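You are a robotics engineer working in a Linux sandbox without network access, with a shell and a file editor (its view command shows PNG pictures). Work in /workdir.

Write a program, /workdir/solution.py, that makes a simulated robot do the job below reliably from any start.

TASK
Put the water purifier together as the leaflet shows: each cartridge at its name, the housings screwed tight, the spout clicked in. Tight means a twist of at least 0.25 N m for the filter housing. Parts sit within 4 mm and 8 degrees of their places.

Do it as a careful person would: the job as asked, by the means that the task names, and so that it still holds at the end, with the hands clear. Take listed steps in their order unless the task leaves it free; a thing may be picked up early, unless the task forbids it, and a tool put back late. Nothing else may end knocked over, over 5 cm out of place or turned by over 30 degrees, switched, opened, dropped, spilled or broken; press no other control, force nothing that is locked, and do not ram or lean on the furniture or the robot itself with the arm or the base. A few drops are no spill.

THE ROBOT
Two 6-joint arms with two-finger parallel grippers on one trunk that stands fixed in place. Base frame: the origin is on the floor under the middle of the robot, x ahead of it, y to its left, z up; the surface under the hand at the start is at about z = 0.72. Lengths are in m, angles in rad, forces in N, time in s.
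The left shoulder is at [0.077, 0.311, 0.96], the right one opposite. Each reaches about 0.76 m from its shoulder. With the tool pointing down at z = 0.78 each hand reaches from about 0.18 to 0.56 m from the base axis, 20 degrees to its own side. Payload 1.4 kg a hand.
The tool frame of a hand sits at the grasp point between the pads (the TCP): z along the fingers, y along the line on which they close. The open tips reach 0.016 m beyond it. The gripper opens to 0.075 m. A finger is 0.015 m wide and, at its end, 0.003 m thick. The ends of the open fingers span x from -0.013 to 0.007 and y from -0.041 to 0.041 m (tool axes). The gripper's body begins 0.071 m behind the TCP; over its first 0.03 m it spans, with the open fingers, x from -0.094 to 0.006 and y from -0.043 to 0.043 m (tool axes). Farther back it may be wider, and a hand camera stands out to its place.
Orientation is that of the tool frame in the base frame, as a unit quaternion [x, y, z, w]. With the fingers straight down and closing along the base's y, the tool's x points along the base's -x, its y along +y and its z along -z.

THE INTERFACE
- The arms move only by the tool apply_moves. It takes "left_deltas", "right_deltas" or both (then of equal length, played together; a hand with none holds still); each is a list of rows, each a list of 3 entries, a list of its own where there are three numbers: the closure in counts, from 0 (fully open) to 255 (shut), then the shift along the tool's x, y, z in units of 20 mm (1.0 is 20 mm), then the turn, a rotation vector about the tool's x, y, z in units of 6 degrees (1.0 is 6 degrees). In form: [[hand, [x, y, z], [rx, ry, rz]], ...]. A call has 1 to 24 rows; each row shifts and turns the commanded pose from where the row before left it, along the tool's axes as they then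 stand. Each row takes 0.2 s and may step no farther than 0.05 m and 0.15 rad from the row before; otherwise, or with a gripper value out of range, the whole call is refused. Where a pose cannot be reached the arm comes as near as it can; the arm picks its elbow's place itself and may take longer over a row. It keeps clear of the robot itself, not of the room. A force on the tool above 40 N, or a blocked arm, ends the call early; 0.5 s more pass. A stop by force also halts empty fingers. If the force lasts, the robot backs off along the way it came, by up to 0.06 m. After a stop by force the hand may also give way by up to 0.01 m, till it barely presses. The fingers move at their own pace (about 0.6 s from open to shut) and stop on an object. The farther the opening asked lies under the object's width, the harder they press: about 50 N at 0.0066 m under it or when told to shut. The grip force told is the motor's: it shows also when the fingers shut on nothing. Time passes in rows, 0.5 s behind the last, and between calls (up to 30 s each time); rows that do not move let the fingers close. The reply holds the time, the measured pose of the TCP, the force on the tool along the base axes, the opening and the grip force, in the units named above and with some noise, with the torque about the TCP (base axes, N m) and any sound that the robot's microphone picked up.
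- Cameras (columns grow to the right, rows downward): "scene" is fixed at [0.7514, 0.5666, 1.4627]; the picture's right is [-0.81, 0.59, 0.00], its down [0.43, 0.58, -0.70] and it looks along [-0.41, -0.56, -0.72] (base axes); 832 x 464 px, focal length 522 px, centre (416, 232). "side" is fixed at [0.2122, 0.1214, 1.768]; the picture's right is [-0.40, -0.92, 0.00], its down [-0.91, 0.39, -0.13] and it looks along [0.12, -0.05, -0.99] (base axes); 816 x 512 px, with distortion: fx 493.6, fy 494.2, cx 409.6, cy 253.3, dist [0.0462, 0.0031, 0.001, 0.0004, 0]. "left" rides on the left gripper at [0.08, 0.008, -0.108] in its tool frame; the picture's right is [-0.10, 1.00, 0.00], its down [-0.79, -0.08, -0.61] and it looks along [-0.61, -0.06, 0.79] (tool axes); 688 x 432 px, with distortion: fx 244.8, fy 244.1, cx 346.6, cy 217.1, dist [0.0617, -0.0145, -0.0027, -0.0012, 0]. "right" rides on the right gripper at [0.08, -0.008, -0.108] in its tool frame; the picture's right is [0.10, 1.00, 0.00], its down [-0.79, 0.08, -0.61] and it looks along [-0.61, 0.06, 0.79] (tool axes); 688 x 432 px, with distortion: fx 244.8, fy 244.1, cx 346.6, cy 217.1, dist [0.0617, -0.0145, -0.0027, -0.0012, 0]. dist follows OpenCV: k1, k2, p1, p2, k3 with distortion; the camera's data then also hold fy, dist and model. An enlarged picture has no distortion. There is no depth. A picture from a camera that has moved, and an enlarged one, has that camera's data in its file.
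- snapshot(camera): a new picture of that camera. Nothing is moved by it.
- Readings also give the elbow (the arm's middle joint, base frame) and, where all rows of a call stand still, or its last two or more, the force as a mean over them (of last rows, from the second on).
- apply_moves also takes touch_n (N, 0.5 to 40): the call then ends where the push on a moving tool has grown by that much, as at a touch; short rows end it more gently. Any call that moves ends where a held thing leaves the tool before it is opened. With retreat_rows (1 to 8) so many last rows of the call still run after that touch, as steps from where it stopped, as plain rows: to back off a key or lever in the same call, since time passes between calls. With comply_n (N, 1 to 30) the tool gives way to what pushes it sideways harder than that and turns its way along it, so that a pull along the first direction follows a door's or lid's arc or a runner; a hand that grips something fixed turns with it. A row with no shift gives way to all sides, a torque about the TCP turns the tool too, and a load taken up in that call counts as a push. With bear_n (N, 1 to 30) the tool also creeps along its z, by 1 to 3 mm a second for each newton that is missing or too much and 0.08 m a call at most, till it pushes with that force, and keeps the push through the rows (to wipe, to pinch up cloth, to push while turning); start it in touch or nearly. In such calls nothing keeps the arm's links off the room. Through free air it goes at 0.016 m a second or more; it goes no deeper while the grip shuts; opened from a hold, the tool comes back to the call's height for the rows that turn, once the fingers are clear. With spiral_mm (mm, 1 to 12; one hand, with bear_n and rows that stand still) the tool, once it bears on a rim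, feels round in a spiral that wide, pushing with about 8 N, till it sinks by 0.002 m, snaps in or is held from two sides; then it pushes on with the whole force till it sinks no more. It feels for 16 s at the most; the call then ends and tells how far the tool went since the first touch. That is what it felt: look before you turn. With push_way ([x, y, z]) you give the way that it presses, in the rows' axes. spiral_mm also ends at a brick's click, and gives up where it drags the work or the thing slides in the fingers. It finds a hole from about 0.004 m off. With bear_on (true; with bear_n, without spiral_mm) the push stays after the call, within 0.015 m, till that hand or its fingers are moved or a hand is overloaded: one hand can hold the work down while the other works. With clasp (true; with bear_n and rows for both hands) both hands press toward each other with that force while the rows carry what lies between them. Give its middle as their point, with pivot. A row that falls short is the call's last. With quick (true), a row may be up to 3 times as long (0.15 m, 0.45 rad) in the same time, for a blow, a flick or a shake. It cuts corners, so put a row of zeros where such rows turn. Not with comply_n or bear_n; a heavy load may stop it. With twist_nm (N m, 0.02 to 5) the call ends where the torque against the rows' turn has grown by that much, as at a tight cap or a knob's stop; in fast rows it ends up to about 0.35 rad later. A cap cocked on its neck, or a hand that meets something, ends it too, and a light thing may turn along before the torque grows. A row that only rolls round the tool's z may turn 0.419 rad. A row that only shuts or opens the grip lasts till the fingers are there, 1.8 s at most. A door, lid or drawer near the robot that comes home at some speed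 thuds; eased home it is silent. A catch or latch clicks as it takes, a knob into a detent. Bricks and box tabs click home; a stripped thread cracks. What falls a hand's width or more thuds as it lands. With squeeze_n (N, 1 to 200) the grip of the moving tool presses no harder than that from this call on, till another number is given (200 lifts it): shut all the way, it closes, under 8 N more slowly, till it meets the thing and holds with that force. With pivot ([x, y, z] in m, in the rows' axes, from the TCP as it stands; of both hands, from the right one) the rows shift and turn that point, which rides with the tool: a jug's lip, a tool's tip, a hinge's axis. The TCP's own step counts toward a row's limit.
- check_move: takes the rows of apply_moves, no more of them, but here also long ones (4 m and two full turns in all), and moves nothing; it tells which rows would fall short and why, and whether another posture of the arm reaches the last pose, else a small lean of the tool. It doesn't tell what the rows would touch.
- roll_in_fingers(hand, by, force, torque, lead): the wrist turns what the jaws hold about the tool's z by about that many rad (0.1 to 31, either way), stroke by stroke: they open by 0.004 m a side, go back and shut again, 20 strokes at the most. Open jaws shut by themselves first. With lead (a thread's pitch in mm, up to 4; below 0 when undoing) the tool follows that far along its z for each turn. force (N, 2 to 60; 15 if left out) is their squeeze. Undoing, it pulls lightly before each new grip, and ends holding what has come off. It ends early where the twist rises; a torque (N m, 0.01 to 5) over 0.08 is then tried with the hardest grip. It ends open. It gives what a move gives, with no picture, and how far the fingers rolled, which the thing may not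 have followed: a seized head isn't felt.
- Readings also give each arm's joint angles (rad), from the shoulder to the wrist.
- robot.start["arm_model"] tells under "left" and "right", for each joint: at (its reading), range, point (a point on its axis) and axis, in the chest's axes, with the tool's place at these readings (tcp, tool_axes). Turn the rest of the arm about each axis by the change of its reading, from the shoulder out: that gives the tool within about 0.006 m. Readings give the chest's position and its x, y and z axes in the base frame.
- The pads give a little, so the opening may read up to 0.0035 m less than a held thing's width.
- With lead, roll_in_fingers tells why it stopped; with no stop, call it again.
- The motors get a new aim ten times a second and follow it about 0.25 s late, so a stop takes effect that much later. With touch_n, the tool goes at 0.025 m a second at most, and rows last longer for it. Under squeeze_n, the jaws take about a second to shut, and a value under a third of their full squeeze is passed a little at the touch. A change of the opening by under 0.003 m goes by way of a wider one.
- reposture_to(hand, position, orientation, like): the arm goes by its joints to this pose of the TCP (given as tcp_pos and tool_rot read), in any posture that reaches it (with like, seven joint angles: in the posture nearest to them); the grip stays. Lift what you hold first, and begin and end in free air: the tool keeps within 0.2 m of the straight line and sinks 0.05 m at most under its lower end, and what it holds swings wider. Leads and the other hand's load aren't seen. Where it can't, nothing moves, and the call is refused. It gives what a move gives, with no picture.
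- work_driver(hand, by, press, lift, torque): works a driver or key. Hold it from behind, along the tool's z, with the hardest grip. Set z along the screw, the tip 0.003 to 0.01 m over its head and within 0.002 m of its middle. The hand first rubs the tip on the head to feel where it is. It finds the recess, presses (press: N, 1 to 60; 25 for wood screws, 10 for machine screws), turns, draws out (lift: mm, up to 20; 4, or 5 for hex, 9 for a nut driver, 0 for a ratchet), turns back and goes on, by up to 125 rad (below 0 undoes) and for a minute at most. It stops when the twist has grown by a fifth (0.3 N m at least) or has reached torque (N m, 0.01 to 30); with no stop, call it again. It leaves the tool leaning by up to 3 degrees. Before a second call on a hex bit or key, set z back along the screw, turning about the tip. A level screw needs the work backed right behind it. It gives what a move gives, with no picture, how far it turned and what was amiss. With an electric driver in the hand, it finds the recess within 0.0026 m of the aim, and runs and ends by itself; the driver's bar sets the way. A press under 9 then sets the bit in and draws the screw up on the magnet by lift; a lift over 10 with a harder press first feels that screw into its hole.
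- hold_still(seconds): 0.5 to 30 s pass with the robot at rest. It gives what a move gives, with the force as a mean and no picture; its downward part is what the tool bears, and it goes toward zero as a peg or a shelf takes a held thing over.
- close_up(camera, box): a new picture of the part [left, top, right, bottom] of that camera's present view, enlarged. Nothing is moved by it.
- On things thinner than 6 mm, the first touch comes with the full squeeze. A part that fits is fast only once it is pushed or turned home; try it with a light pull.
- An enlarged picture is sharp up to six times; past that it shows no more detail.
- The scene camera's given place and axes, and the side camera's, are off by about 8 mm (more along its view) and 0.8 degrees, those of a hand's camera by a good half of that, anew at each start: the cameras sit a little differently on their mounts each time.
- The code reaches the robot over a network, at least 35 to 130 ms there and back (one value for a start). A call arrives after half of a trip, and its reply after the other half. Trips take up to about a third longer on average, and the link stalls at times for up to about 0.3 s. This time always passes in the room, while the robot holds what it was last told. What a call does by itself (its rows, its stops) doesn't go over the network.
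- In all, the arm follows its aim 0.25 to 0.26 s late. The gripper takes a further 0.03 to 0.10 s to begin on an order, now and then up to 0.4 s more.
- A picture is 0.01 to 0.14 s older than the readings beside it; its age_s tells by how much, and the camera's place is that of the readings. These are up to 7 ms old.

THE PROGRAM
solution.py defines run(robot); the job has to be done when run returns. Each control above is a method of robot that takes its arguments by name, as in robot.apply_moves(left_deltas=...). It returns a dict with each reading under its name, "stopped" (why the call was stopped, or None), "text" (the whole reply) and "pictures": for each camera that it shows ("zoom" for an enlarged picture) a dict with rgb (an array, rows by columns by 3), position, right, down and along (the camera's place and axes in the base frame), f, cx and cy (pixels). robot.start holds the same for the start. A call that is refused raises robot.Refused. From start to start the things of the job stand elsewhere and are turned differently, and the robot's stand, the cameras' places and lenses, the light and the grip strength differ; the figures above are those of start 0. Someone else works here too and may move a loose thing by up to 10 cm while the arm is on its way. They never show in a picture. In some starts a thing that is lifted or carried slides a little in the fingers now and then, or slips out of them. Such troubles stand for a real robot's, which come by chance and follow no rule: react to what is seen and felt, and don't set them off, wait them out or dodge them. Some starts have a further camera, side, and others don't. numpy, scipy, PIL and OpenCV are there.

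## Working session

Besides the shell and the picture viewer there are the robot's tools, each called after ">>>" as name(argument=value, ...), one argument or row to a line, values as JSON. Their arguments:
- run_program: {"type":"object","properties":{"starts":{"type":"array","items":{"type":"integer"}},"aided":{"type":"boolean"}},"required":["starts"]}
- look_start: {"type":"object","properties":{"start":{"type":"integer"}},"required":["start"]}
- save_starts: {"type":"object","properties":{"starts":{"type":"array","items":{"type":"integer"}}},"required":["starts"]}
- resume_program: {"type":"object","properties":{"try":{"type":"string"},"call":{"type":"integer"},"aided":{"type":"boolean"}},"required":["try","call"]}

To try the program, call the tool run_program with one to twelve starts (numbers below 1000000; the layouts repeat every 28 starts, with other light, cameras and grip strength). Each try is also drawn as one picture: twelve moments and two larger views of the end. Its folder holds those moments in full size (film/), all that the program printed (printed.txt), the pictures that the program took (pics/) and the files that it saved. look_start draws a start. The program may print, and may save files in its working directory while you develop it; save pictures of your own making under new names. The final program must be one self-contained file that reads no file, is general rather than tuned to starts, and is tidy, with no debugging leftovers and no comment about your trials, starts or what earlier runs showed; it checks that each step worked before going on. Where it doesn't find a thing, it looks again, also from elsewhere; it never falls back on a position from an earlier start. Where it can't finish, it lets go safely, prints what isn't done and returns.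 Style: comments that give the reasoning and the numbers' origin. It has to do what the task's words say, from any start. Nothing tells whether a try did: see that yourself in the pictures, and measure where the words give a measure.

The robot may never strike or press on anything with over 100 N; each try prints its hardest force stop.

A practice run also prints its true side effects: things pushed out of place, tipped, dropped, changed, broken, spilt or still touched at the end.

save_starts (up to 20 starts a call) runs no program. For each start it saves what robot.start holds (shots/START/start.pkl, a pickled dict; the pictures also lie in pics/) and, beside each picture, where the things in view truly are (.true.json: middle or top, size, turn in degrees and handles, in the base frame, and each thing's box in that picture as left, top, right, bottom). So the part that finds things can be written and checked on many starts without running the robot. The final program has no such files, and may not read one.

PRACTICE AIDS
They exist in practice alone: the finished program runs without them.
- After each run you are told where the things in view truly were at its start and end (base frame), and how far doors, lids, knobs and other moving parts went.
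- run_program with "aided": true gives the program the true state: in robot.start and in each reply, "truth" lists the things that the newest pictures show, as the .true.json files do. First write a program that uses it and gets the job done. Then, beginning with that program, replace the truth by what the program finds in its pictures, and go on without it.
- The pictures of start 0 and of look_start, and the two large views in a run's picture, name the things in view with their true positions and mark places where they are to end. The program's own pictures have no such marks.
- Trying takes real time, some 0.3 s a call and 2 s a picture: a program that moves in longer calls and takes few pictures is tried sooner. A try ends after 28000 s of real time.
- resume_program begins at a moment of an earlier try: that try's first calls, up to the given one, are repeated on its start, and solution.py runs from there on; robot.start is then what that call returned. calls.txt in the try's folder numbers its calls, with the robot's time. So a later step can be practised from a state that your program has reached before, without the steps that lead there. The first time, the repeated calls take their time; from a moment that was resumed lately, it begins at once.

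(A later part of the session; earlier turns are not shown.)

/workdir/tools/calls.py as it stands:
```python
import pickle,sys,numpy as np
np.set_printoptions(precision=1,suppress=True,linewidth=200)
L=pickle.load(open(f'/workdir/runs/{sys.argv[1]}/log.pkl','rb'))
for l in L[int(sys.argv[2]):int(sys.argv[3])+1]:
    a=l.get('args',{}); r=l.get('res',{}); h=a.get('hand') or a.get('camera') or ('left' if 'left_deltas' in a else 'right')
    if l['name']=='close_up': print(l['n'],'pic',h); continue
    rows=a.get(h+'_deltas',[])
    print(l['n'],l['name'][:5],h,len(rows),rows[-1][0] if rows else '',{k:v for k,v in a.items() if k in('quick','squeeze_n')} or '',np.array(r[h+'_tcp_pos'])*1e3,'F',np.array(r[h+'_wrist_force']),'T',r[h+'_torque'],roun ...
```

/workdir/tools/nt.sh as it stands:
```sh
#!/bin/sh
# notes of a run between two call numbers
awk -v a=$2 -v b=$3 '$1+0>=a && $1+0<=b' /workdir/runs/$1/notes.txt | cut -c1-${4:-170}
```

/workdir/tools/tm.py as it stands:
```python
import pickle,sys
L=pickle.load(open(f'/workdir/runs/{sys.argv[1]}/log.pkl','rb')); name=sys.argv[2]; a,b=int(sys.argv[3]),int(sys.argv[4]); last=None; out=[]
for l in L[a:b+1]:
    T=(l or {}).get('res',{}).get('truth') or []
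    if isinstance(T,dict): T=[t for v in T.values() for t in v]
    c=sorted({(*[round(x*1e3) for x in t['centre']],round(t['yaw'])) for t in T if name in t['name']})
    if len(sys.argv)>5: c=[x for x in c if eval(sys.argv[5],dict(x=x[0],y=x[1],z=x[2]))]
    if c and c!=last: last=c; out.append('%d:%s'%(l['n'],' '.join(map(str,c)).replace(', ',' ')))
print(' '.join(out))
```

```bash
cd /workdir; python3 tools/tm.py 031_start34 plug 380 440 | tr ' ' '\n' | paste -sd' ' | fold -w 200 | tail -12; sh tools/nt.sh 031_start34 361 436 | grep -v "observe\|surprise\|examine\|candidate" | cut -c1-150; python3 tools/tm.py 031_start34 housing 361 436 'z>800'
```

```text
380:(475 -3 852 165) (476 82 852 -84) (476 165 852 20) 390:(475 -2 852 165) (476 82 852 -84) (476 165 852 20) 411:(339 -32 733 158) (476 82 852 -84) (476 165 852 20)
361 SITS end plug [ 0.368  0.176 -0.29 ] [ 0.16  -0.422] 11.74
361 wall 1016 robot 717
361 ===== fit the housing at neck 3 527.3
361 travel left 1 1 1 [0.3 0.  1. ]
364 SITS end plug [ 1.1  0.5 -2. ] [-0.168 -0.156] 5.768
364 PLAN housing 0.8449 left 30 True [ 0.467 -0.004  0.76 ] 0 1 0
364 travel left 1 1 1 [ 0.318 -0.085  0.881]
369 settle [ 0.714  0.007 -0.279] -> [ 0.714  0.007 -0.279] [-0.245 -0.182 -0.143] 0
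370 gripped housing 0.0499 44
371 PORCH [inf 0.  inf 0.9 inf 1.2]
371 travel left 3 3 1 [ 0.389 -0.002  0.989]
375 held housing (0.77 142 1.6 [-2.   1.3  2.3 -1.6 -0.2  1.4])
377 settle [-3.2  1.3 -1.6] -> [-2.   0.4 -0.4] [0.226 0.397 0.089] 1
378 held housing (0.83 155 1.6 [-1.   4.1  2.4  0.1  0.4 -0. ])
379 settle [-1.9  0.8 -0.4] -> [-0.6 -1.5 -0.6] [ 0.219  0.227 -0.129] 1
380 PUSH housing -0.07 [-2.4  2.1 64.5] [ 7.  -4.3  1.1]
381 PUSH housing -0.012 [ 0.4 -0.4 12.3] [-0.5 -0.5  1.7]
388 settle [ 0.091 -0.563 -0.041] -> [-0.307 -0.291  0.737] [ 0.183  0.276 -0.047] 6
389 held housing (0.88 210 2 [-0.4  4.3  0.4  0.  -0.2  0.4])
389 ALIGN housing [-0.525 -0.252] 3.203 [ 0.486 -0.455] 2
392 SITS housing [-2.9  3.1  0.9] [0.337 0.9  ] 0.268
392 travel left 1 1 1 [0.3 0.4 1. ]
393 travel right 1 1 1 [ 0.3 -0.   1. ]
395 SITS housing [-3.   2.7  1.5] [-0.024  0.637] -3.034
395 travel right 1 1 1 [ 0.3 -0.4  1. ]
396 travel left 1 1 1 [0.4 0.1 1. ]
398 SITS housing [-3.2  2.8  1.5] [0.157 0.633] -3.226
398 PLAN housing 0.8138 right 30 True [ 0.467 -0.004  0.76 ] 0 1 0
398 travel left 1 1 1 [0.3 0.4 1. ]
400 travel right 1 1 1 [ 0.447 -0.027  0.926]
408 settle [-1.5 -0.3 -1.8] -> [ 0.303 -0.222 -0.891] [-0.175 -0.06  -0.153] 3
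409 gripped housing 0.0501 44.5
410 PORCH [ inf -0.6  inf  0.3  2.5  0.3]
410 travel right 1 1 1 [ 0.389 -0.005  0.989]
411 SOUND (heard: thud)
414 held housing (0.73 150 0.8 [-3.8 -0.8  6.2 -0.4  0.2  0.1])
419 settle [-5.3 -2.5 -4.4] -> [-1.9  0.8 -1.2] [-0.152  0.013  0.139] 4
420 held housing (0.88 178 0.7 [ 0.7  3.9 -1.2  0.5 -0.1  0.4])
424 settle [-2.   0.6 -1.8] -> [-0.6 -0.7 -2. ] [-0.607 -0.097 -0.207] 4
425 PUSH housing -0.07 [-3.2 -1.4 66.8] [7.1 3.4 1.3]
426 PUSH housing -0.012 [-1.9 -1.4 10.7] [-0.6  0.5  1.7]
430 settle [-2.  -0.9 -0.5] -> [ 0.053 -0.588  0.796] [ 0.06  -0.344  0.011] 3
431 held housing (0.82 195 0.9 [ 0.7 -1.  -1.1 -0.2 -0.1  0. ])
431 ALIGN housing [-1.4  0.9] 4.489 [-0.409 -0.088] 2
432 settle [-1.4  0.9  1.5] -> [-0.6  0.2  1.7] [-0.071 -0.573 -0.177] 1
433 held housing (0.8 189 0.8 [ 0.02  -0.153 -0.034 -0.4    0.063 -0.049])
433 ALIGN housing [-0.576 -0.019] 4.622 [-0.571  0.13 ] 2
436 SITS housing [ 0.095 -0.186 -0.945] [-0.485  0.819] -0.193
436 SITS housing [ 0.095 -0.186 -0.945] [-0.485  0.819] -0.193
436 wall 1245 robot 906
436 ===== tighten the housing at neck 3 668.5
436 ORBIT right 20 0 [210.  50. 130.] 1.496
436 travel right 1 1 1 [ 0.447 -0.02   0.929]
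371:(337 -117 840 18) 372:(393 -2 944 56) 375:(393 -1 944 56) 376:(472 -2 948 56) 377:(473 -2 948 56) 379:(475 -3 948 56) 380:(472 -1 893 56) 381:(475 -3 843 56) 382:(475 -3 834 56) 383:(473 -1 833 56) 384:(473 -2 833 56) 385:(473 -3 833 56) 386:(475 -4 834 56) 387:(474 -3 834 56) 388:(475 -3 834 56) 390:(478 1 830 53) 409:(479 0 830 52) 410:(475 -2 939 52) 411:(397 -3 946 45) 415:(469 -3 946 45) 416:(470 -3 947 45) 418:(471 -2 946 45) 419:(472 -2 948 45) 421:(473 -3 948 45) 422:(474 -2 949 45) 423:(473 -3 948 45) 424:(473 -3 949 45) 425:(470 -3 898 45) 426:(471 -2 843 45) 427:(471 -2 835 45) 428:(475 0 836 45) 429:(474 0 836 45) 430:(472 -2 835 45) 432:(473 -2 835 45) 434:(475 -2 828 45)
```

```bash
cd /workdir; sh tools/nt.sh 031_start38 311 520 | grep -v "surprise\|examine\|candidate\|leaflet\|observe base\|travel" | cut -c1-140 | head -90; python3 tools/tm.py 031_start38 plug 300 520 | fold -w 200 | head -20
```

```text
311 observe end plug (0.89 139)
311 SITS end plug [ 0.114  0.132 -0.935] [-0.968 -0.062] -0.6468
311 SITS end plug [ 0.114  0.132 -0.935] [-0.968 -0.062] -0.6468
311 wall 1013 robot 663
311 ===== fit the end plug at neck 2 523.9
311 PLAN end plug 0.4116 left 20 True [0.366 0.088 0.84 ] 0 1 0
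314 observe end plug None
314 observe end plug None
314 observe end plug None
314 observe end plug None
314 observe end plug None
314 observe end plug None
314 TROUBLE the end plug is not where it was
314 wall 1029 robot 668
314 ===== fit the end plug at neck 2 530.5
333 observe housing (0.83 99)
333 observe housing (0.89 105)
333 observe housing (0.83 123)
333 observe housing (0.8 103)
333 observe housing (0.89 82)
333 observe housing (0.91 107)
333 observe housing (0.96 100)
333 observe housing (0.98 83)
333 observe housing (0.86 87)
333 observe housing (0.88 107)
333 observe housing (0.65 91)
333 observe housing (0.72 91)
333 observe housing (0.68 75)
333 observe housing (0.78 60)
333 observe housing (0.77 76)
333 observe housing (0.95 104)
333 observe housing (0.89 81)
333 observe housing (0.97 75)
333 observe housing (0.86 94)
333 observe housing (0.95 80)
333 observe housing (0.77 100)
333 observe housing (0.75 76)
333 observe housing (0.77 75)
333 observe housing (0.79 77)
333 observe housing (0.83 83)
333 observe end plug (1 17)
333 observe end plug (1 16)
333 observe end plug (1 15)
333 observe end plug (0.94 16)
333 observe end plug (0.7 14)
333 observe end plug (0.94 17)
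333 observe end plug (0.88 14)
333 observe end plug (1 18)
333 observe end plug (1 17)
333 observe end plug (0.85 17)
333 observe end plug (0.74 14)
333 observe end plug None
333 observe end plug None
333 observe end plug (0.71 15)
333 observe end plug (1 13)
333 observe end plug (0.76 13)
333 observe end plug None
333 observe end plug None
333 observe end plug None
333 observe end plug (0.71 15)
333 observe end plug None
333 observe end plug None
333 observe end plug None
333 observe end plug (0.68 15)
333 observe end plug None
333 observe end plug None
333 observe end plug (0.67 14)
333 observe end plug (0.71 12)
333 observe end plug None
333 observe end plug None
333 observe end plug (0.76 16)
333 observe end plug None
335 observe end plug None
335 observe end plug None
335 observe end plug None
335 observe end plug None
335 observe end plug (0.71 15)
335 observe end plug None
335 observe end plug None
335 observe end plug None
335 observe end plug (0.76 16)
335 observe end plug None
335 observe end plug None
335 observe end plug None
335 observe end plug None
335 observe end plug (0.67 14)
335 observe end plug (0.71 12)
335 observe end plug None
335 observe end plug None
335 observe end plug None
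300:(237 250 733 53) (442 51 869 -140) (605 319 733 -3) 301:(237 250 733 53) (441 52 869 -140) (605 319 733 -3) 302:(237 250 733 53) (442 51 864 -140) (605 319 733 -3) 303:(237 250 733 53) (441 52 867
 -140) (605 319 733 -3) 306:(237 250 733 53) (442 51 855 -140) (605 319 733 -3) 307:(237 250 733 53) (442 51 853 -140) (605 319 733 -3) 309:(237 250 733 53) (441 51 852 -140) (605 319 733 -3) 312:(237
 250 733 53) (441 51 852 -140) (652 276 732 9) 349:(236 250 734 54) (441 51 852 -140) (652 276 732 9) 350:(238 249 794 54) (441 51 852 -140) (652 276 732 9) 351:(372 99 884 89) (441 51 852 -140) (652 
276 732 9) 355:(373 100 868 89) (441 51 852 -140) (652 276 732 9) 356:(373 99 868 89) (441 51 852 -140) (652 276 732 9) 359:(370 99 868 89) (441 51 852 -140) (652 276 732 9) 360:(371 98 868 89) (441 5
1 852 -140) (652 276 732 9) 362:(372 98 868 89) (441 51 852 -140) (652 276 732 9) 367:(371 99 868 89) (441 51 852 -140) (652 276 732 9) 368:(372 98 868 89) (441 51 852 -140) (652 276 732 9) 371:(371 9
8 866 89) (441 51 852 -140) (652 276 732 9) 372:(372 99 866 89) (441 51 852 -140) (652 276 732 9) 373:(371 99 867 89) (441 51 852 -140) (652 276 732 9) 376:(371 96 866 89) (441 51 852 -140) (652 276 7
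32 9) 377:(372 96 866 89) (441 51 852 -140) (652 276 732 9) 378:(372 95 866 89) (441 51 852 -140) (652 276 732 9) 380:(371 96 866 89) (441 51 852 -140) (652 276 732 9) 381:(370 99 866 89) (441 51 852 
-140) (652 276 732 9) 382:(371 98 866 89) (441 51 852 -140) (652 276 732 9) 386:(372 97 866 89) (441 51 852 -140) (652 276 732 9) 387:(371 98 866 89) (441 51 852 -140) (652 276 732 9) 392:(373 97 875 
89) (441 51 852 -140) (652 276 732 9) 393:(393 216 773 124) (441 51 852 -140) (652 276 732 9) 396:(386 217 750 125) (441 51 852 -140) (652 276 732 9) 397:(385 217 734 125) (441 51 852 -140) (652 276 7
32 9) 398:(385 217 734 124) (441 51 852 -140) (652 276 732 9) 399:(384 217 733 125) (441 51 852 -140) (652 276 732 9) 481:(384 216 734 125) (441 51 852 -140) (652 276 732 9) 482:(383 216 792 125) (441
 51 852 -140) (652 276 732 9) 483:(371 99 882 141) (441 51 852 -140) (652 276 732 9) 487:(371 98 869 141) (441 51 852 -140) (652 276 732 9) 488:(371 99 869 141) (441 51 852 -140) (652 276 732 9) 490:(
372 98 869 141) (441 51 852 -140) (652 276 732 9) 491:(371 99 869 141) (441 51 852 -140) (652 276 732 9) 494:(370 98 869 141) (441 51 852 -140) (652 276 732 9) 496:(370 99 869 141) (441 51 852 -140) (
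652 276 732 9) 498:(370 98 869 141) (441 51 852 -140) (652 276 732 9) 500:(368 99 863 141) (441 51 852 -140) (652 276 732 9) 503:(367 100 868 141) (441 51 852 -140) (652 276 732 9) 504:(369 99 869 141
) (441 51 852 -140) (652 276 732 9) 505:(370 98 869 141) (441 51 852 -140) (652 276 732 9) 506:(372 97 869 141) (441 51 852 -140) (652 276 732 9) 507:(371 98 869 141) (441 51 852 -140) (652 276 732 9)
 512:(371 97 853 141) (441 51 852 -140) (652 276 732 9) 515:(371 98 852 141) (441 51 852 -140) (652 276 732 9)
```

```bash
cd /workdir; sh tools/nt.sh 031_start38 336 392 | grep -v "surprise\|candidate\|leaflet\|observe base\|travel\|observe housing\|None$" | cut -c1-150 | tail -52; grep "examine end plug" runs/031_start38/notes.txt | awk '$1>311' | cut -c1-150 | tail -12; ls runs/031_start38/fit_0[3-6]* | sed 's/.*fit_//' | tr '\n' ' '
```

```text
338 observe spout (0.88 141)
338 examine spout ((0.7885 3 1 -105)) 3 [ 0.28  -0.319  0.853] [ 0.    -0.023  1.   ]
341 observe spout (0.75 252)
341 observe spout (0.68 142)
341 observe spout (0.83 125)
341 observe spout (0.88 141)
341 examine spout ((0.7747 4 1 -105)) 4 [ 0.28  -0.319  0.853] [ 0.    -0.023  1.   ]
341 PLAN end plug 0.6395 left 10 True [0.366 0.088 0.84 ] 0 1 0
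345 observe end plug (0.68 49)
345 examine end plug ((0 0 117 90) (0.6804 1 117 120) (0 0 53 120) (0 0 117 60)) 1 [0.235 0.243 0.737] [0.799 0.    0.602]
345 observe end plug (0.88 104)
345 examine end plug ((0.8811 1 0 0)) 1 [0.235 0.243 0.734] [0.001 0.003 1.   ]
345 observe end plug (0.89 104)
348 settle [-0.797  0.721 -0.103] -> [-0.42   0.748  0.1  ] [-0.093 -0.091 -0.294] 1
349 gripped end plug 0.0136 15.9
354 held end plug (0.84 67 1.2 [  6.9 -20.3  -3.1  -0.3  -0.4  -0.9])
357 settle [ 0.8  1.7 -0.5] -> [0.7 1.2 0. ] [-0.515  0.215  0.072] 2
358 held end plug (0.78 61 1.7 [-12.9 -12.1   5.3  -0.    0.1  -0.1])
358 observe carbon cartridge (0.86 151)
358 ALIGN end plug [1.6 0.2] 3.744 [-0.838  0.324] 2
360 settle [1.6 0.2 0.7] -> [-0.171 -0.115  0.831] [-0.437 -0.275 -0.071] 2
361 held end plug (0.72 55 1.4 [14.7 32.3 -6.4  0.7 -0.2  0.1])
361 observe carbon cartridge (0.85 154)
361 ALIGN end plug [-1.1  0.5] 4.342 [1.5 0.1] 2
365 settle [-1.1  0.5  1.3] -> [-0.4 -0.4  1.4] [-0.1  1.5 -0.1] 4
366 held end plug (0.77 58 1.1 [-0.2  1.8 -0.2 -0.7 -0.1  0.6])
366 observe carbon cartridge (0.85 155)
366 ALIGN end plug [ 0.122 -0.41 ] 4.145 [1.4 0.1] 2
369 settle [ 0.1 -0.4  1.1] -> [0.  0.2 1.2] [0.  1.7 0. ] 3
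370 held end plug (0.79 58 4 [  9.  -96.4  -0.5  -1.7   0.2   1.2])
370 observe carbon cartridge (0.85 153)
370 ALIGN end plug [ 1.6 -1.2] 3.562 [-2.8  3.6] 2
374 settle [-0.1 -0.6 -1.2] -> [-0.007  0.018 -0.611] [ 0.231 -0.149  0.03 ] 3
375 held end plug (0.8 59 2.1 [ -7.8 100.9   0.2   3.1  -0.1  -2.7])
375 observe carbon cartridge (0.87 148)
375 ALIGN end plug [-2.4  2.6] 4.778 [ 4.1 -3.9] 2
378 settle [-0.749  0.651  0.556] -> [-0.8 -1.6  0.5] [-0.149 -0.003  0.023] 2
379 held end plug (0.75 58 1 [ -1.1 -19.6   0.8  -1.7  -0.1   1.5])
379 observe carbon cartridge (0.84 155)
379 ALIGN end plug [ 0.4 -3. ] 2.33 [-1.1  0.7] 2
388 settle [ 0.4 -3.  -0.7] -> [-0.208 -0.131 -0.637] [ 0.056 -0.871  0.093] 9
389 held end plug (0.74 57 1 [-6.1 13.2  2.6  0.3  0.4  0. ])
389 observe carbon cartridge (0.87 153)
389 ALIGN end plug [-0.386 -0.13 ] 2.456 [-0.634 -0.726] 2
390 settle [-0.386 -0.13  -0.544] -> [ 0.203  0.236 -0.337] [ 0.764 -0.558  0.063] 1
391 held end plug (0.76 58 3.7 [ 14.7 -95.3  -3.3  -2.   -0.5   1.1])
391 observe carbon cartridge (0.87 153)
391 ALIGN end plug [ 1.6 -1.3] 1.761 [-4.7  3. ] 2
391 TROUBLE the end plug does not come to rest over its place
391 wall 1268 robot 840
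391 ===== fit the end plug at neck 2 677.6
392 PLAN end plug 1.431 left 10 False [0.388 0.204 0.72 ] 35 1 0
421 examine end plug ((0.9998 5 0 0) (0.8289 5 53 180) (0.8521 5 53 -150) (0.824 5 117 150)) 5 [0.38  0.208 0.738] [0. 0. 1.]
421 examine end plug ((0.2667 2 0 0) (0.9502 5 53 -60) (0.9787 5 53 -30) (0.5934 4 117 -30)) 5 [0.648 0.256 0.738] [0. 0. 1.]
424 examine end plug ((0.1633 2 0 0) (0.9526 5 53 -60) (0.9547 5 53 -30) (0.195 2 117 90)) 5 [0.648 0.256 0.738] [0. 0. 1.]
476 examine end plug ((0 0 53 -150) (0 0 117 -150) (0 0 117 120) (0 0 117 150)) 1 [0.38  0.206 0.737] [0.799 0.    0.602]
476 examine end plug ((0.8494 1 0 -2)) 1 [0.38  0.206 0.734] [0.008 0.006 1.   ]
517 examine end plug ((0.8025 1 0 -35)) 1 [0.366 0.088 0.854] [0. 0. 1.]
538 examine end plug ((0.2657 2 0 0) (0.9549 5 53 -30) (0.9406 5 53 -60) (0.2601 2 117 -30)) 5 [0.648 0.256 0.738] [0. 0. 1.]
541 examine end plug ((0.09633 1 0 0) (0.9608 5 53 -30) (0.9516 5 53 -60) (0.17 2 53 60)) 5 [0.648 0.256 0.738] [0. 0. 1.]
614 examine end plug ((0.4364 3 0 0) (0.9533 5 53 -60) (0.9476 5 53 -30) (0.5432 4 117 -30)) 5 [0.648 0.256 0.738] [0. 0. 1.]
616 examine end plug ((0.2676 3 0 0) (0.9489 5 53 -30) (0.9433 5 53 -60) (0.1948 2 53 60)) 5 [0.648 0.256 0.738] [0. 0. 1.]
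640 examine end plug ((0.4288 3 0 0) (0.9719 5 53 -60) (0.6191 4 117 -30) (0.905 5 53 -30)) 5 [0.648 0.256 0.738] [0. 0. 1.]
643 examine end plug ((0.2543 3 0 0) (0.9473 5 53 -60) (0.9283 5 53 -30) (0.181 2 117 -120)) 5 [0.648 0.256 0.738] [0. 0. 1.]
0305.jpg 0311.jpg 0314.jpg 0333.jpg 0335.jpg 0338.jpg 0341.jpg 0345.jpg 0353.jpg 0354.jpg 0358.jpg 0361.jpg 0366.jpg 0370.jpg 0375.jpg 0379.jpg 0389.jpg 0391.jpg 0395.jpg 0419.jpg 0421.jpg 0424.jpg 0427.jpg 0446.jpg 0448.jpg 0450.jpg 0452.jpg 0454.jpg 0473.jpg 0476.jpg 0485.jpg 0486.jpg 0493.jpg 0499.jpg 0502.jpg 0509.jpg 0511.jpg 0517.jpg 0536.jpg 0538.jpg 0541.jpg 0544.jpg 0563.jpg 0565.jpg 0567.jpg 0569.jpg 0572.jpg 0591.jpg 0593.jpg 0595.jpg 0614.jpg 0616.jpg 0619.jpg 0638.jpg 0640.jpg 0643.jpg 0646.jpg 0665.jpg 
```

```bash
cd /workdir; cat src/84_survey.py; cat src/60_room.py
```

```text
# ---------------------------------------------------------------- surveying the table

TOUR = np.array([(50, 0.33, -45), (0, 0.22, 0), (-5, 0.4, -65), (-40, 0.27, 0), (-35, 0.42, 70)])
LOOKOUTS = list(itertools.product(range(-60, 61, 15), (0.2, 0.27, 0.34, 0.41), range(-80, 81, 20)))


class Survey(Hands):
    """Finds the base and the parts by looking from above with both hands."""

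    def tour(self):
        """Pictures from six lookouts of each hand; every tour takes somewhat different ones."""
        stops = list(TOUR + np.array([8, -0.015, 12]) * (0, 1, -1)[self.tours % 3])
        views = []
        # The hands go opposite ways round, so that they never meet in the middle.
        for pair in zip(stops + [PARKED], stops[::-1] + [PARKED]):
            aims = {}
            for arm, stop in zip(self.arms, pair):
                # At the outset a hand may be low, with nothing known of what stands near it.
                path = [] if self.tours or views else [arm.q - [0, 0.17, 0, -0.1, 0, 0]]
                arm.ask_opening(FULL_OPENING)
                aims[arm] = arm.lead(path + [backward(arm.side, lookout(arm.side, *stop))], 0.04)
            self.link.play({arm: own + own[-1:] * 2 for arm, own in aims.items()})
            views += [self.picture(arm) for arm in self.arms]
        self.tours += 1
        return views

    def peer(self, points, earlier=()):
        """An enlarged picture of some points, from the lookout that is nearest and most unlike the earlier views."""
        middle = points.mean(0)
        sights = [unit(middle - self.chart.camera(view)[:3, 3]) for view in earlier]
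        choices = []
        for arm in self.arms:
            lens, tools = self.lenses[arm], np.array([lookout(arm.side, *stop) for stop in LOOKOUTS])
            cameras = tools @ self.chart.on_hand(lens)
            local = carry(inverse(cameras), points)
            # The fingers fill the lower half of the picture.
            outside = np.maximum(abs(lens.pixels(local) / lens.size - [0.5, 0.26]) - [0.33, 0.2], 0).sum(2).mean(1)
            sight = middle - cameras[:, :3, 3]
            unlike = np.min([np.full(len(tools), 0.7)] + [np.linalg.norm(unit(sight) - old, axis=1) for old in sights], 0)
            costs = np.linalg.norm(sight, axis=1) - 0.3 * unlike + 3 * outside
            costs[leeway(self.chart.joints(arm.side, tools)) < 0.1] = np.inf
            choices.append((costs.min(), arm, tools[costs.argmin()]))
        _, arm, tool = min(choices, key=lambda choice: choice[0])
        self.make_room(arm)
        self.travel(arm, tool)
        return self.picture(arm, widened(points, 0.03))

    def find_fingers(self, views):
        """The fingers show where each camera sits on its hand; in the mean of a tour only they are sharp."""
        for arm in self.arms:
            own = [view for view in views if view.arm is arm]
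            mean, shape = copy.copy(own[0]), Fingers(own[0].opening)
            mean.rgb = np.uint8(np.exp(sum(LOG[view.rgb] for view in own) / len(own)) - 11.5)
            sighting = mean.fit(shape, mean.slide(shape, inverse(mean.mount), 0.012, (), 14)[0], spread_of(0.005, 0.008))
            if sighting is None:
                raise Trouble("a hand camera does not show its fingers")
            self.chart.fingers[arm.side] = (own[0], sighting)
            for view in own:
                view.hide_hand(sighting.pose, 0.0015)

    def trace_base(self, views):
        """Sightings of a base whose necks are covered, near where it was."""
        fitted = sorted((part for part in self.parts if part.seat is not None and not part.holder), key=lambda part: part.colour)
        if not fitted:
            return []
        tried = []
        for at in Votes(views, [self.chart.camera(view) for view in views]).base_places(self.base.mark.pose, fitted):
            found = [(view, self.sight_mark(view, self.base, resting(BASE, at, 0.008))) for view in views]
            found = [(view, sighting) for view, sighting in found if sighting and sighting.support > 0.75]
            tried.append((sum(sighting.count for _, sighting in found), found))
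        count, found = max(tried, key=lambda one: one[0])
        return found if count > 30 + 10 * len(views) else []

    def find_base(self, views):
        """Look for the base where it was, and else everywhere. Returns whether it was seen."""
        seen = self.base.mark and sum(self.observe(view, self.base) for view in views) > len(views) // 4
        if not seen:
            found = self.trace_base(views) or [(view, search_base(view, self.chart.camera(view))) for view in views]
            found = [(view, sighting, self.chart.camera(view) @ sighting.pose) for view, sighting in found if sighting]
            if not found:
                return False
            # A view of one end alone can get the base the wrong way round; the fullest one decides.
            best = max(found, key=lambda one: one[1].count)[2]
            self.base.mark = resting(BASE, best, 1)
            for view, sighting, at in found:
                if at[:3, 0] @ best[:3, 0] > 0.9 and length((at - best)[:3, 3]) < 0.12:
                    self.chart.add(view, self.base.mark, sighting)
        self.chart.solve(3)
        return True

    def plainest(self, views, part, at, most):
        """The views that show a part at this pose largest, with a weight and the screens of each."""
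        found = []
        for view in views:
            local = inverse(self.chart.camera(view)) @ at
            points = carry(local, part.shape.balls()[:, :3])
            found.append((view.shows(view.pixels(points)).mean() ** 2 * view.f / max(points[:, 2].mean(), 0.05), view, local))
        found.sort(key=lambda one: -one[0])
        return [(weight, view, self.screens(view, part, local)) for weight, view, local in found[:most] if weight > 300]

    def agreement(self, shown, part, at):
        """How well the part's outline meets edges in these views, from -1 to 1."""
        scores = [weight * view.slide(part.shape, inverse(self.chart.camera(view)) @ at, 0.012, screens)[1]
                  for weight, view, screens in shown]
        return sum(scores) / (sum(weight for weight, *_ in shown) + 200)

    def vacant(self, part, at):
        balls = moved_balls(at, part.shape.balls())
        blocks = self.fixtures + [one for other, where in self.known(part) for one in other.shape.blocks(where)]
        return gaps(balls[:, :3], balls[:, 3], blocks).min() > -0.012

    def examine(self, views, part, poses):
        """Of these poses, the one that the views bear out best: the share of its outline that was
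        found, a landmark for it, and the sightings."""
        shown = self.plainest(views, part, poses[0], 5)
        # A fit finds few of the chrome arch's edges, so the rough agreement tells the spout's heading better.
        tried, most = [], 1 if part is self.spout else 4
        unlike = 0.1 if part.shape is RING else 0.5
        for at in sorted(poses, key=lambda at: -self.agreement(shown[:5 - most // 2], part, at) - stands(at)):
            if len(tried) < most and all(length(difference(at, mark.pose)[:3]) > unlike for _, mark, _ in tried):
                mark = resting(part.shape, at, 0.006)
                fits = [(weight, view, self.sight_mark(view, part, mark)) for weight, view, _ in shown]
                share = sum(weight * fit.support for weight, _, fit in fits if fit) / (sum(one[0] for one in shown) + 1)
                tried.append((share, mark, [(view, fit) for _, view, fit in fits if fit]))
        note("examine", part.name, [(one[0], len(one[2]), round(math.degrees(math.acos(min(1, one[1].pose[2, 2])))), round(math.degrees(heading(one[1].pose[:3, 0])))) for one in tried], len(shown), carry(poses[0], part.shape.middle), poses[0][:3, 2])
        # Most parts stand, so it takes clear evidence to believe that one has tipped over.
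        return max(tried, key=lambda one: one[0] + 0.08 * stands(one[1].pose))

    def confirm(self, views, part, places):
        """Check a place by its edges, with closer looks while there is doubt."""
        at, close = places[0][1], []
        poses = part.rivals(at)
        poses += [other for _, other in places[1:4] if length((other - at)[:3, 3]) < 0.1 and abs(other[2, 2] - at[2, 2]) > 0.5]
        while True:
            share, mark, fits = self.examine(views + close, part, poses)
            # From afar other things pass for the chrome spout, and a standing plug for a tipped one.
            tricky = part is self.spout or part.shape is PLUG and not stands(mark.pose)
            enough = len(close) == 2 or len(fits) > 2 - len(close) and (close or not tricky)
            if enough and share > (0.75, part.shape.plain - 0.1, 0.5)[len(close)]:
                part.mark = mark
                for view, fit in fits:
                    self.chart.add(view, mark, fit)
                return
            if len(close) == 2 or close and not any(view in close for view, _ in fits) and share < 0.3:
                return
            points = np.vstack([corners(part.shape, rival) for rival in part.rivals(mark.pose)[::4]])
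            close.append(self.peer(points, close + [view for view, _ in fits[:2]]))

    def locate(self, views, votes, alike):
        """Find parts of one kind: colour says where they may be, edges confirm it."""
        kind = alike[0]
        places = [(score, at) for score, at in votes.candidates(kind.shape, kind.colour, kind.stances(24), 40)
                  if score > 0.25 and self.vacant(kind, at)]
        places = [(score + self.agreement(self.plainest(views, kind, at, 3), kind, at), at)
                  for score, at in places if score > 0.6 * places[0][0]]
        places.sort(key=lambda place: -place[0])
        for _ in range(len(alike) + 3):
            part = next((part for part in alike if not part.mark), None)
            places = [place for place in places if part and place[0] > 0.6 and self.vacant(part, place[1])]
            if not places:
                break
            note("candidate", part.name, [place[0] for place in places[:4]])
            self.confirm(views, part, places)
            places = places[1:]
        self.chart.solve(2)

    def missing(self):
        return [part for part in self.parts if self.where(part) is None]

    def take_stock(self, views):
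        """Find the leaflet, the parts that are missing and the bare table in these views."""
        # Each kind that is found improves the calibration for the fainter ones after it.
        for colours in (("red", "green", "black", "blue"), ("yellow", "white", "chrome")):
            votes = Votes(views, [self.chart.camera(view) for view in views])
            facing = [upright(0, 0, TABLE, yaw) for yaw in np.radians(np.arange(-120, -59, 3))]
            [(score, at)] = votes.candidates(LEAFLET, "ink", facing, 1)
            note("leaflet", score, at[:3, 3], heading(at[:3, 0]))
            self.fixtures = LEAFLET.blocks(at) if score > 0.5 else self.fixtures
            for colour in colours:
                alike = [part for part in self.missing() if part.colour == colour]
                if alike:
                    self.locate(views, votes, alike)
        self.bare = votes.bare_table()

    def survey(self):
        """Find the base and all that lies about; with something missing, look again from elsewhere."""
        views = []
        for attempt in range(3):
            for arm in self.arms:
                if self.tours:
                    self.park(arm)
            fresh = self.tour()
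            views += fresh
            if not self.chart.fingers:
                self.find_fingers(fresh)
            if not attempt:
                for part in self.parts:
                    part.mark = None
            if self.find_base(fresh):
                self.take_stock(views)
                if not self.missing():
                    break
        for view in views:
            view.forget()
        if not self.base.mark:
            raise Trouble("the base is not to be seen")
# ---------------------------------------------------------------- keeping clear
# The arm and what it holds are balls (x, y, z, radius); the room is made of blocks.

# y is how far a finger's outer face lies from its pad.
FINGER_BALLS = np.array([[0.002, 0.003, 0.0115, 0.0042], [-0.002, 0.004, 0.004, 0.008], [-0.005, 0.007, -0.008, 0.011],
                         [-0.006, 0.014, -0.026, 0.012], [-0.025, 0.012, -0.026, 0.012], [-0.008, 0.028, -0.05, 0.016],
                         [-0.035, 0.028, -0.05, 0.016], [-0.066, 0.03, -0.064, 0.022]])
BODY_BALLS = np.array([[x, y * way, z, radius] for way in (-1, 1) for x, y, z, radius in (
    (-0.018, 0.022, -0.09, 0.026), (-0.07, 0.022, -0.09, 0.026), (-0.044, 0.032, -0.112, 0.034))]
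    + [[-0.044, 0, -0.166, 0.038], [0.04, 0, -0.125, 0.022], [0.083, 0, -0.113, 0.024]])
WHOLE_HAND = np.array([[-0.02, 0, -0.03, 0.065], [-0.005, 0, -0.11, 0.1]])

# The robot's own platform, column and shoulders, with the margin at which check_move objects.
TRUNK = [block(upright(0, 0, 0), 0.172, 0.42, 0.5, 0.88), block(upright(0, 0, 0), 0.095, 0.14, 0.5, 1.6)] + [
    block(upright(0.06, 0.3 * side, 0), 0, 0, 0.5, 1.025, 0.065) for side in SIDE.values()]


def hand_balls(opening):
    fingers = FINGER_BALLS.copy()
    fingers[:, 1] += opening / 2 - fingers[:, 3]
    return np.vstack([np.stack([fingers, fingers * [1, -1, 1, 1]], 1).reshape(-1, 4), BODY_BALLS])


def moved_balls(frame, balls):
    return np.column_stack([carry(frame, balls[:, :3]), balls[:, 3]])


def arm_balls(side, q, on_tool, chart=None):
    """Centres and radii of the balls on the tool, then of the forearm, for a stack of joint readings:
    where the chart has them, or else where the motors say."""
    tool, origins, _ = forward(side, q + chart.errors[side][OFFSETS] if chart else q)
    elbow, cuff = origins[..., 2:3, :], origins[..., 3:4, :]
    forearm = cuff + np.linspace(0, 0.8, 5)[:, None] * (elbow - cuff)
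    if chart:
        tool, forearm = chart.tool(side, q), carry(chart.mount(side), forearm)
    return np.concatenate([carry(tool, on_tool[:, :3]), forearm], -2), np.append(on_tool[:, 3], [0.04] * 5)


def gaps(centres, radii, blocks, most=0.05):
    """Distance of each ball from the nearest block, up to most."""
    points = centres.reshape(-1, 3)
    least = np.full(len(points), most + np.max(radii))
    low, high = points.min(0) - least[0], points.max(0) + least[0]
    for frame, (half_x, half_y, bottom, top, radius) in blocks:
        middle = carry(frame, Z * (bottom + top) / 2)
        extent = np.abs(frame[:3, :3]) @ [half_x + radius, half_y + radius, (top - bottom) / 2]
        if (middle + extent > low).all() and (middle - extent < high).all():
            x, y, z = np.abs((points - middle) @ frame[:3, :3]).T
            out = np.hypot(np.maximum(x - half_x, 0), np.maximum(y - half_y, 0)) - radius
            over = z - (top - bottom) / 2
            apart = np.where((out > 0) & (over > 0), np.hypot(out, over), np.maximum(out, over))
            least = np.minimum(least, apart)
    return np.minimum(least.reshape(centres.shape[:-1]) - radii, most)


def find_way(clearance, start, goal, margin=0.022):
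    """Joint vectors that lead from start to goal with the margin kept, except close to both ends.

    Searches a random road map, and checks a road only when it lies on the shortest way.
    """
    levers = np.array([0.4, 0.4, 0.35, 0.25, 0.2, 0.08])
    ends = np.array([start, goal])
    at_ends = clearance(ends) - 0.003

    def clear(q):
        away = np.linalg.norm((q[:, None] - ends) * levers, axis=2)
        return clearance(q) > np.minimum(margin, (at_ends + 0.15 * away).min(1))

    def passable(a, b):
        return clear(np.linspace(a, b, 3 + int(length((b - a) * levers) / 0.015))).all()

    if passable(start, goal):
        return [goal]
    dice = np.random.default_rng(0)
    for count, scatter in ((120, 0.2), (300, 0.4)):
        share = np.clip(dice.uniform(-0.4, 1.4, (count, 1)), 0, 1)
        # Leaning the shoulder back raises the hand, which is where the room is.
        nodes = start + share * (goal - start) + dice.normal(0, scatter, (count, 6)) - [0, 0.2, 0, 0, 0, 0]
        nodes = np.clip(nodes, LOW + 0.08, HIGH - 0.08)
        nodes = np.vstack([ends, nodes[clear(nodes)]])
        apart = np.linalg.norm((nodes[:, None] - nodes) * levers, axis=2)
        queue, reached = [(apart[0, k] + apart[k, 1], apart[0, k], k, [0]) for k in range(2, len(nodes))], {0}
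        heapq.heapify(queue)
        for _ in range(8 * count):
            if not queue:
                break
            _, gone, node, before = heapq.heappop(queue)
            if node in reached or not passable(nodes[before[-1]], nodes[node]):
                continue
            if passable(nodes[node], goal):
                return list(nodes[before[1:] + [node, 1]])
            reached.add(node)
            for k in np.argsort(apart[node] + apart[1] + 9 * np.isin(np.arange(len(nodes)), [1, *reached]))[:25]:
                # Each further corner counts as 5 cm of way.
                further = gone + apart[node, k] + 0.05
                heapq.heappush(queue, (further + apart[k, 1], further, k, before + [node]))
    raise Trouble("no clear way for the arm")
```

```bash
cd /workdir; sh tools/nt.sh 031_start41 255 345 | grep "PLAN\|TROUBLE\|travel\|STOP\|gripped\|settle" | cut -c1-150; python3 tools/calls.py 031_start41 256 264;  python3 tools/calls.py 031_start41 304 341 | grep -v "close_\|repos" | cut -c1-200; python3 tools/tm.py 031_start41 plug 250 450 | cut -c1-400; cat tools/mock.py
```

```text
255 PLAN end plug 1.625 right 40 True [0.366 0.057 0.84 ] 0 1 0
255 travel left 1 1 1 [0.3 0.4 1. ]
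256 travel right 1 5 5 [0.224 0.082 0.781]
264 TROUBLE a pose was out of reach
264 PLAN end plug 1.948 right 40 True [0.366 0.057 0.84 ] 0 1 0
264 travel right 1 2 1 [0.218 0.075 0.78 ]
270 settle [0.4 1.1 0.2] -> [0.601 0.423 0.466] [ 0.006 -0.099 -0.064] 1
271 gripped end plug 0.0139 15.9
272 travel right 1 2 1 [0.363 0.052 0.904]
285 settle [ 0.347 -0.349 -0.54 ] -> [ 1.1 -0.7 -0.1] [ 0.186 -0.031 -0.289] 8
287 settle [1.3 1.3 0.4] -> [-0.108 -0.052 -0.421] [-0.334  0.186  0.009] 1
292 settle [-0.5 -1.1 -0.1] -> [-0.642  0.428  0.435] [-0.222  0.201  0.165] 4
296 settle [-0.099 -0.505  0.623] -> [-0.1  0.3  1.1] [-0.064  0.099  0.091] 3
303 PLAN end plug 5.481 right -45 False [ 0.484 -0.22   0.72 ] -94 1 0.004
303 travel right 1 6 5 [0.182 0.007 0.787]
315 settle [13.7 22.1 34.1] -> [14.9 20.9 31.5] [ 5.  -4.9  0.8] 5
316 gripped end plug 0 36.5
318 PLAN end plug 5.553 right -45 False [ 0.484 -0.22   0.72 ] -94 1 0.004
318 travel right 1 2 1 [ 0.199 -0.012  0.777]
326 STOPPED apply_moves stopped in row 8 (right hand): the arm was blocked (forearm on something outside); the commanded pose is now the measured one
328 TROUBLE stopped in row 8 (right hand): the arm was blocked (forearm on something outside); the commanded pose is now the measured one
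328 PLAN end plug 2.8 right -30 False [ 0.484 -0.22   0.72 ] -94 1 0.008
328 travel right 5 6 1 [0.18  0.011 0.789]
334 settle [-2.2 -2.6 -1.5] -> [-0.2  0.6 -1.1] [ 0.073 -0.087  0.059] 1
335 gripped end plug 0.0268 16.2
337 PLAN end plug 5.275 left -45 False [0.248 0.056 0.72 ] -94 1 0.004
337 travel right 2 3 1 [ 0.3 -0.4  1. ]
338 travel left 1 4 4 [0.183 0.008 0.788]
341 TROUBLE a pose was out of reach
341 travel left 2 2 1 [0.3 0.4 1. ]
256 apply left 19 167  [ 324.4  421.9 1015.1] F [4.8 1.  3.3] T [-0.01, -0.09, -0.05] 26.0  
257 apply right 24 150  [277.6  48.6 908. ] F [-1.7 -1.4  1.5] T [-0.18, -0.03, -0.04] 30.9  
258 apply right 10 150  [237.2  91.  783.6] F [1.1 0.1 2.8] T [-0.1, 0.01, -0.02] 30.9  
259 repos right 0   [237.6  90.9 784. ] F [ 0.1 -0.1  0.1] T [-0.04, -0.04, -0.03] 30.9  
260 pic right
261 apply right 6 150  [228.4 101.5 766.1] F [ 0.8 -0.1  2.3] T [-0.09, -0.05, 0.02] 30.9  
262 apply right 6 150  [225.  103.8 761.5] F [0.2 0.1 2.3] T [-0.04, -0.02, 0.07] 30.9  
263 repos left 0   [ 323.6  421.6 1013.8] F [ 1.1 -0.7 -0.2] T [0.0, -0.02, 0.03] 26.0  
264 repos right 0   [225.7 103.8 761.7] F [-0.1  0.5  0.8] T [-0.03, 0.0, 0.01] 30.9  
304 apply right 24 150  [197.7  20.9 801.6] F [-4.1 -1.7  4.7] T [-0.04, 0.01, 0.09] 30.8  
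305 apply right 3 150  [199.7  23.5 798.7] F [-4.2 -1.8  4.6] T [-0.04, -0.06, 0.03] 30.8  
307 pic right
308 apply right 10 150  [205.5  29.3 788.6] F [-5.  -0.5  8.9] T [0.01, 0.05, -0.03] 30.8  
309 apply right 14 150  [206.9  31.  784.1] F [-5.3 -2.2  9.4] T [-0.01, 0.04, -0.01] 30.8  
310 apply right 11 150  [207.8  31.1 784.6] F [-4.7 -0.4 10.8] T [0.02, -0.04, -0.01] 30.8  
311 apply right 6 150  [209.   31.9 785.5] F [-4.1 -0.6 10.6] T [0.01, 0.03, 0.0] 30.8  
312 apply right 6 150  [207.8  30.3 782.3] F [-4.1 -0.8 10.7] T [0.07, -0.04, -0.02] 30.8  
313 apply right 6 150  [207.5  29.4 781.7] F [-5.2  0.7 10.8] T [0.04, -0.03, -0.01] 30.8  
314 apply right 6 150  [208.5  29.9 782. ] F [-4.8  0.5 10.4] T [0.06, -0.07, -0.03] 30.8  
315 apply right 6 150  [208.9  30.1 781.9] F [-4.4  1.6 11.1] T [0.04, -0.05, -0.02] 30.8  
316 apply right 2 255 {'squeeze_n': 20} [209.   30.2 781.4] F [-4.4  1.1 10.4] T [0.09, -0.04, 0.0] 0.0  
317 apply right 2 163 {'squeeze_n': 200} [209.3  30.6 781.2] F [-4.6  0.5  9.8] T [0.09, -0.1, 0.02] 27.1  
318 apply right 7 163  [211.4  30.8 816. ] F [ 0.   0.7 -2.6] T [0.03, -0.03, -0.03] 27.1  
319 apply right 12 150  [235.8  16.6 798.7] F [-7.4 -0.2  8.3] T [0.16, -0.25, -0.05] 31.0  
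321 pic right
322 apply right 10 150  [246.2  35.3 788.1] F [-1.2 -1.5  8.8] T [0.26, -0.47, 0.01] 31.0  
323 apply right 23 150  [244.8  40.3 784.3] F [-1.2 -2.   9.2] T [0.33, -0.49, 0.06] 31.0  
324 apply right 15 150  [245.6  41.6 784.7] F [-1.9 -1.5  9.9] T [0.36, -0.45, -0.06] 31.0  
325 apply right 8 150  [246.3  42.7 783.9] F [-1.4 -3.1 10.3] T [0.43, -0.52, 0.03] 31.0  
326 apply right 8 150  [252.3  44.4 788.2] F [0.9 0.2 0.4] T [0.01, -0.04, -0.04] 31.0  stopped in row 8 (right hand): the arm was blocked (forearm 
329 apply right 24 150  [194.7  14.9 788.2] F [0.1 0.1 0.7] T [0.08, -0.06, -0.1] 31.0  
331 pic right
332 apply right 6 150  [193.4  16.4 765.1] F [0.6 0.3 2.7] T [-0.06, 0.0, 0.06] 31.0  
333 apply right 5 150  [191.9  13.8 752.5] F [-2.  -2.3  2.4] T [-0.08, -0.01, -0.05] 31.0  
334 apply right 2 150 {'quick': True} [194.1  17.1 752.9] F [ 1.3  2.3 -1. ] T [-0.01, 0.01, -0.03] 31.0  
335 apply right 2 255 {'squeeze_n': 20} [193.5  17.5 752.7] F [ 0.5  0.6 -0.1] T [0.03, -0.03, -0.06] 26.8  
336 apply right 2 123 {'squeeze_n': 200} [193.5  17.6 752.7] F [ 0.3  0.5 -0.9] T [0.07, -0.01, 0.02] 38.6  
337 apply right 6 123  [193.6  15.1 787. ] F [ 3.   5.  -2.7] T [0.09, -0.05, 0.0] 38.6  
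338 apply right 21 123  [ 311.6 -419.5 1007.5] F [ 4.3 -1.3  1.4] T [0.1, 0.03, -0.08] 38.6  
339 apply left 20 150  [183.1   0.1 856.2] F [-1.1  0.1  1.1] T [0.0, -0.05, -0.09] 31.1  
250:(192 8 733 159) (219 98 733 -70) (386 -29 853 121) 251:(192 8 733 159) (219 98 733 -70) (386 -30 853 121) 253:(192 8 733 159) (219 98 733 -70) (386 -30 852 121) 271:(192 8 733 159) (219 98 734 -70) (386 -30 852 121) 272:(192 8 733 159) (218 96 791 -70) (386 -30 852 121) 273:(192 8 733 159) (377 52 885 -138) (386 -30 852 121) 274:(192 8 733 159) (377 51 884 -138) (386 -30 852 121) 277:(192 8 73
exec(open('/workdir/tools/lay.py').read())
import traceback
VERB='-v' in sys.argv
_n=note
LOGS=[]
def note(*a,**k):
    t=' '.join(map(_fmt,a)); LOGS.append(t)
    if VERB: print(t)
class MLink(Link):
    def __init__(s):
        st=dict(pickle.load(open('/workdir/shots/0/start.pkl','rb'))); super().__init__(types.SimpleNamespace(start=st,log=[])); s.rows=0; s.calls=0; s.turned=0; s.pics=0; s.J=None; s.low=(1,'')
    def put(s,arm,q):
        s.readings[arm.name+'_joint angles']=np.insert(q,2,0); s.readings[arm.name+'_tcp_pos']=forward(arm.side,q)[0][:3,3]
    def call(s,name,**k): s.calls+=1
    def play(s,aims,**o):
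        n=max(map(len,aims.values())); s.rows+=n; s.calls+=1+(n-1)//24; s.readings['time_s']=s.rows*.2+s.calls*.7+s.pics*.5
        for arm,own in aims.items():
            q=q0=arm.q; arm.rows(own)
            for a in own:
                lag=(FRICTION_LAG+arm.load_lag(q))*(1.5 if o.get('quick') else 1); q=np.clip(q,a-lag,a+lag)
            arm.aim=own[-1]; s.put(arm,q)
            if arm.closure==255 and s.J.tightening: s.turned-=difference(forward(arm.side,q)[0],forward(arm.side,q0)[0])[2]
            s.readings[arm.name+'_torque']=[0,0,.6 if s.turned>19 and arm.closure==255 else .1]
            s.readings[arm.name+'_opening']=s.width-.001 if arm.closure==255 else .075*(1-arm.closure/255)
            s.heard+='snap'
class V:
    def forget(s): pass
class MJob(Job):
    tightening=False
    def survey(s):
        s.bare=s.bare0
        for a in s.arms: s.link.put(a,s.chart.joints(a.side,lookout(a.side,*PARKED))); a.aim=a.q
    def picture(s,arm,points=None): s.link.pics+=1; return V()
    def look(s,arm,points,things,widely=False): s.link.pics+=1; return things
    def observe_held(s,v,p): return True
    def find_base(s,v): return True
    def inspect(s,arm,part): s.link.pics+=1; return True
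    def close_on(s,arm,part,sq): s.link.width=part.grip.width; return super().close_on(arm,part,sq)
    def find_at(s,part,seat,arm=None): s.link.pics+=1; part.mark=resting(part.shape,s.base.mark.pose@seat,.001)
    def tighten(s,seat): s.link.turned=0; s.tightening=True; super().tighten(seat); s.tightening=False
for s in [int(a) for a in sys.argv[1:] if a[0]!='-'] or LAYS:
    L=MLink(); J=load(s,MJob,L); L.J=J; J.bare0=J.bare; J.bare=None; t0=time.process_time(); LOGS.clear()
    try: J.work()
    except Exception: traceback.print_exc()
    print(s,'cpu %.0f time %.0f rows %d calls %d pics %d'%(time.process_time()-t0,L.readings['time_s'],L.rows,L.calls,L.pics),flush=True)
    if not VERB:
        for t in LOGS:
            if t.startswith(('PLAN spout','TROUBLE','PORCH')): print('   ',t)
        P=[t.split() for t in LOGS if t.startswith('PLAN')]; print('    plans',len(P),'max cost',sorted((float(next(w for w in p if w[0].isdigit())),p[1]) for p in P)[-3:],'brush',[p[-1] for p in P if p[-1]!='0'],'orbits',[t.split()[-1] for t in LOGS if t.startswith('ORBIT')])
```

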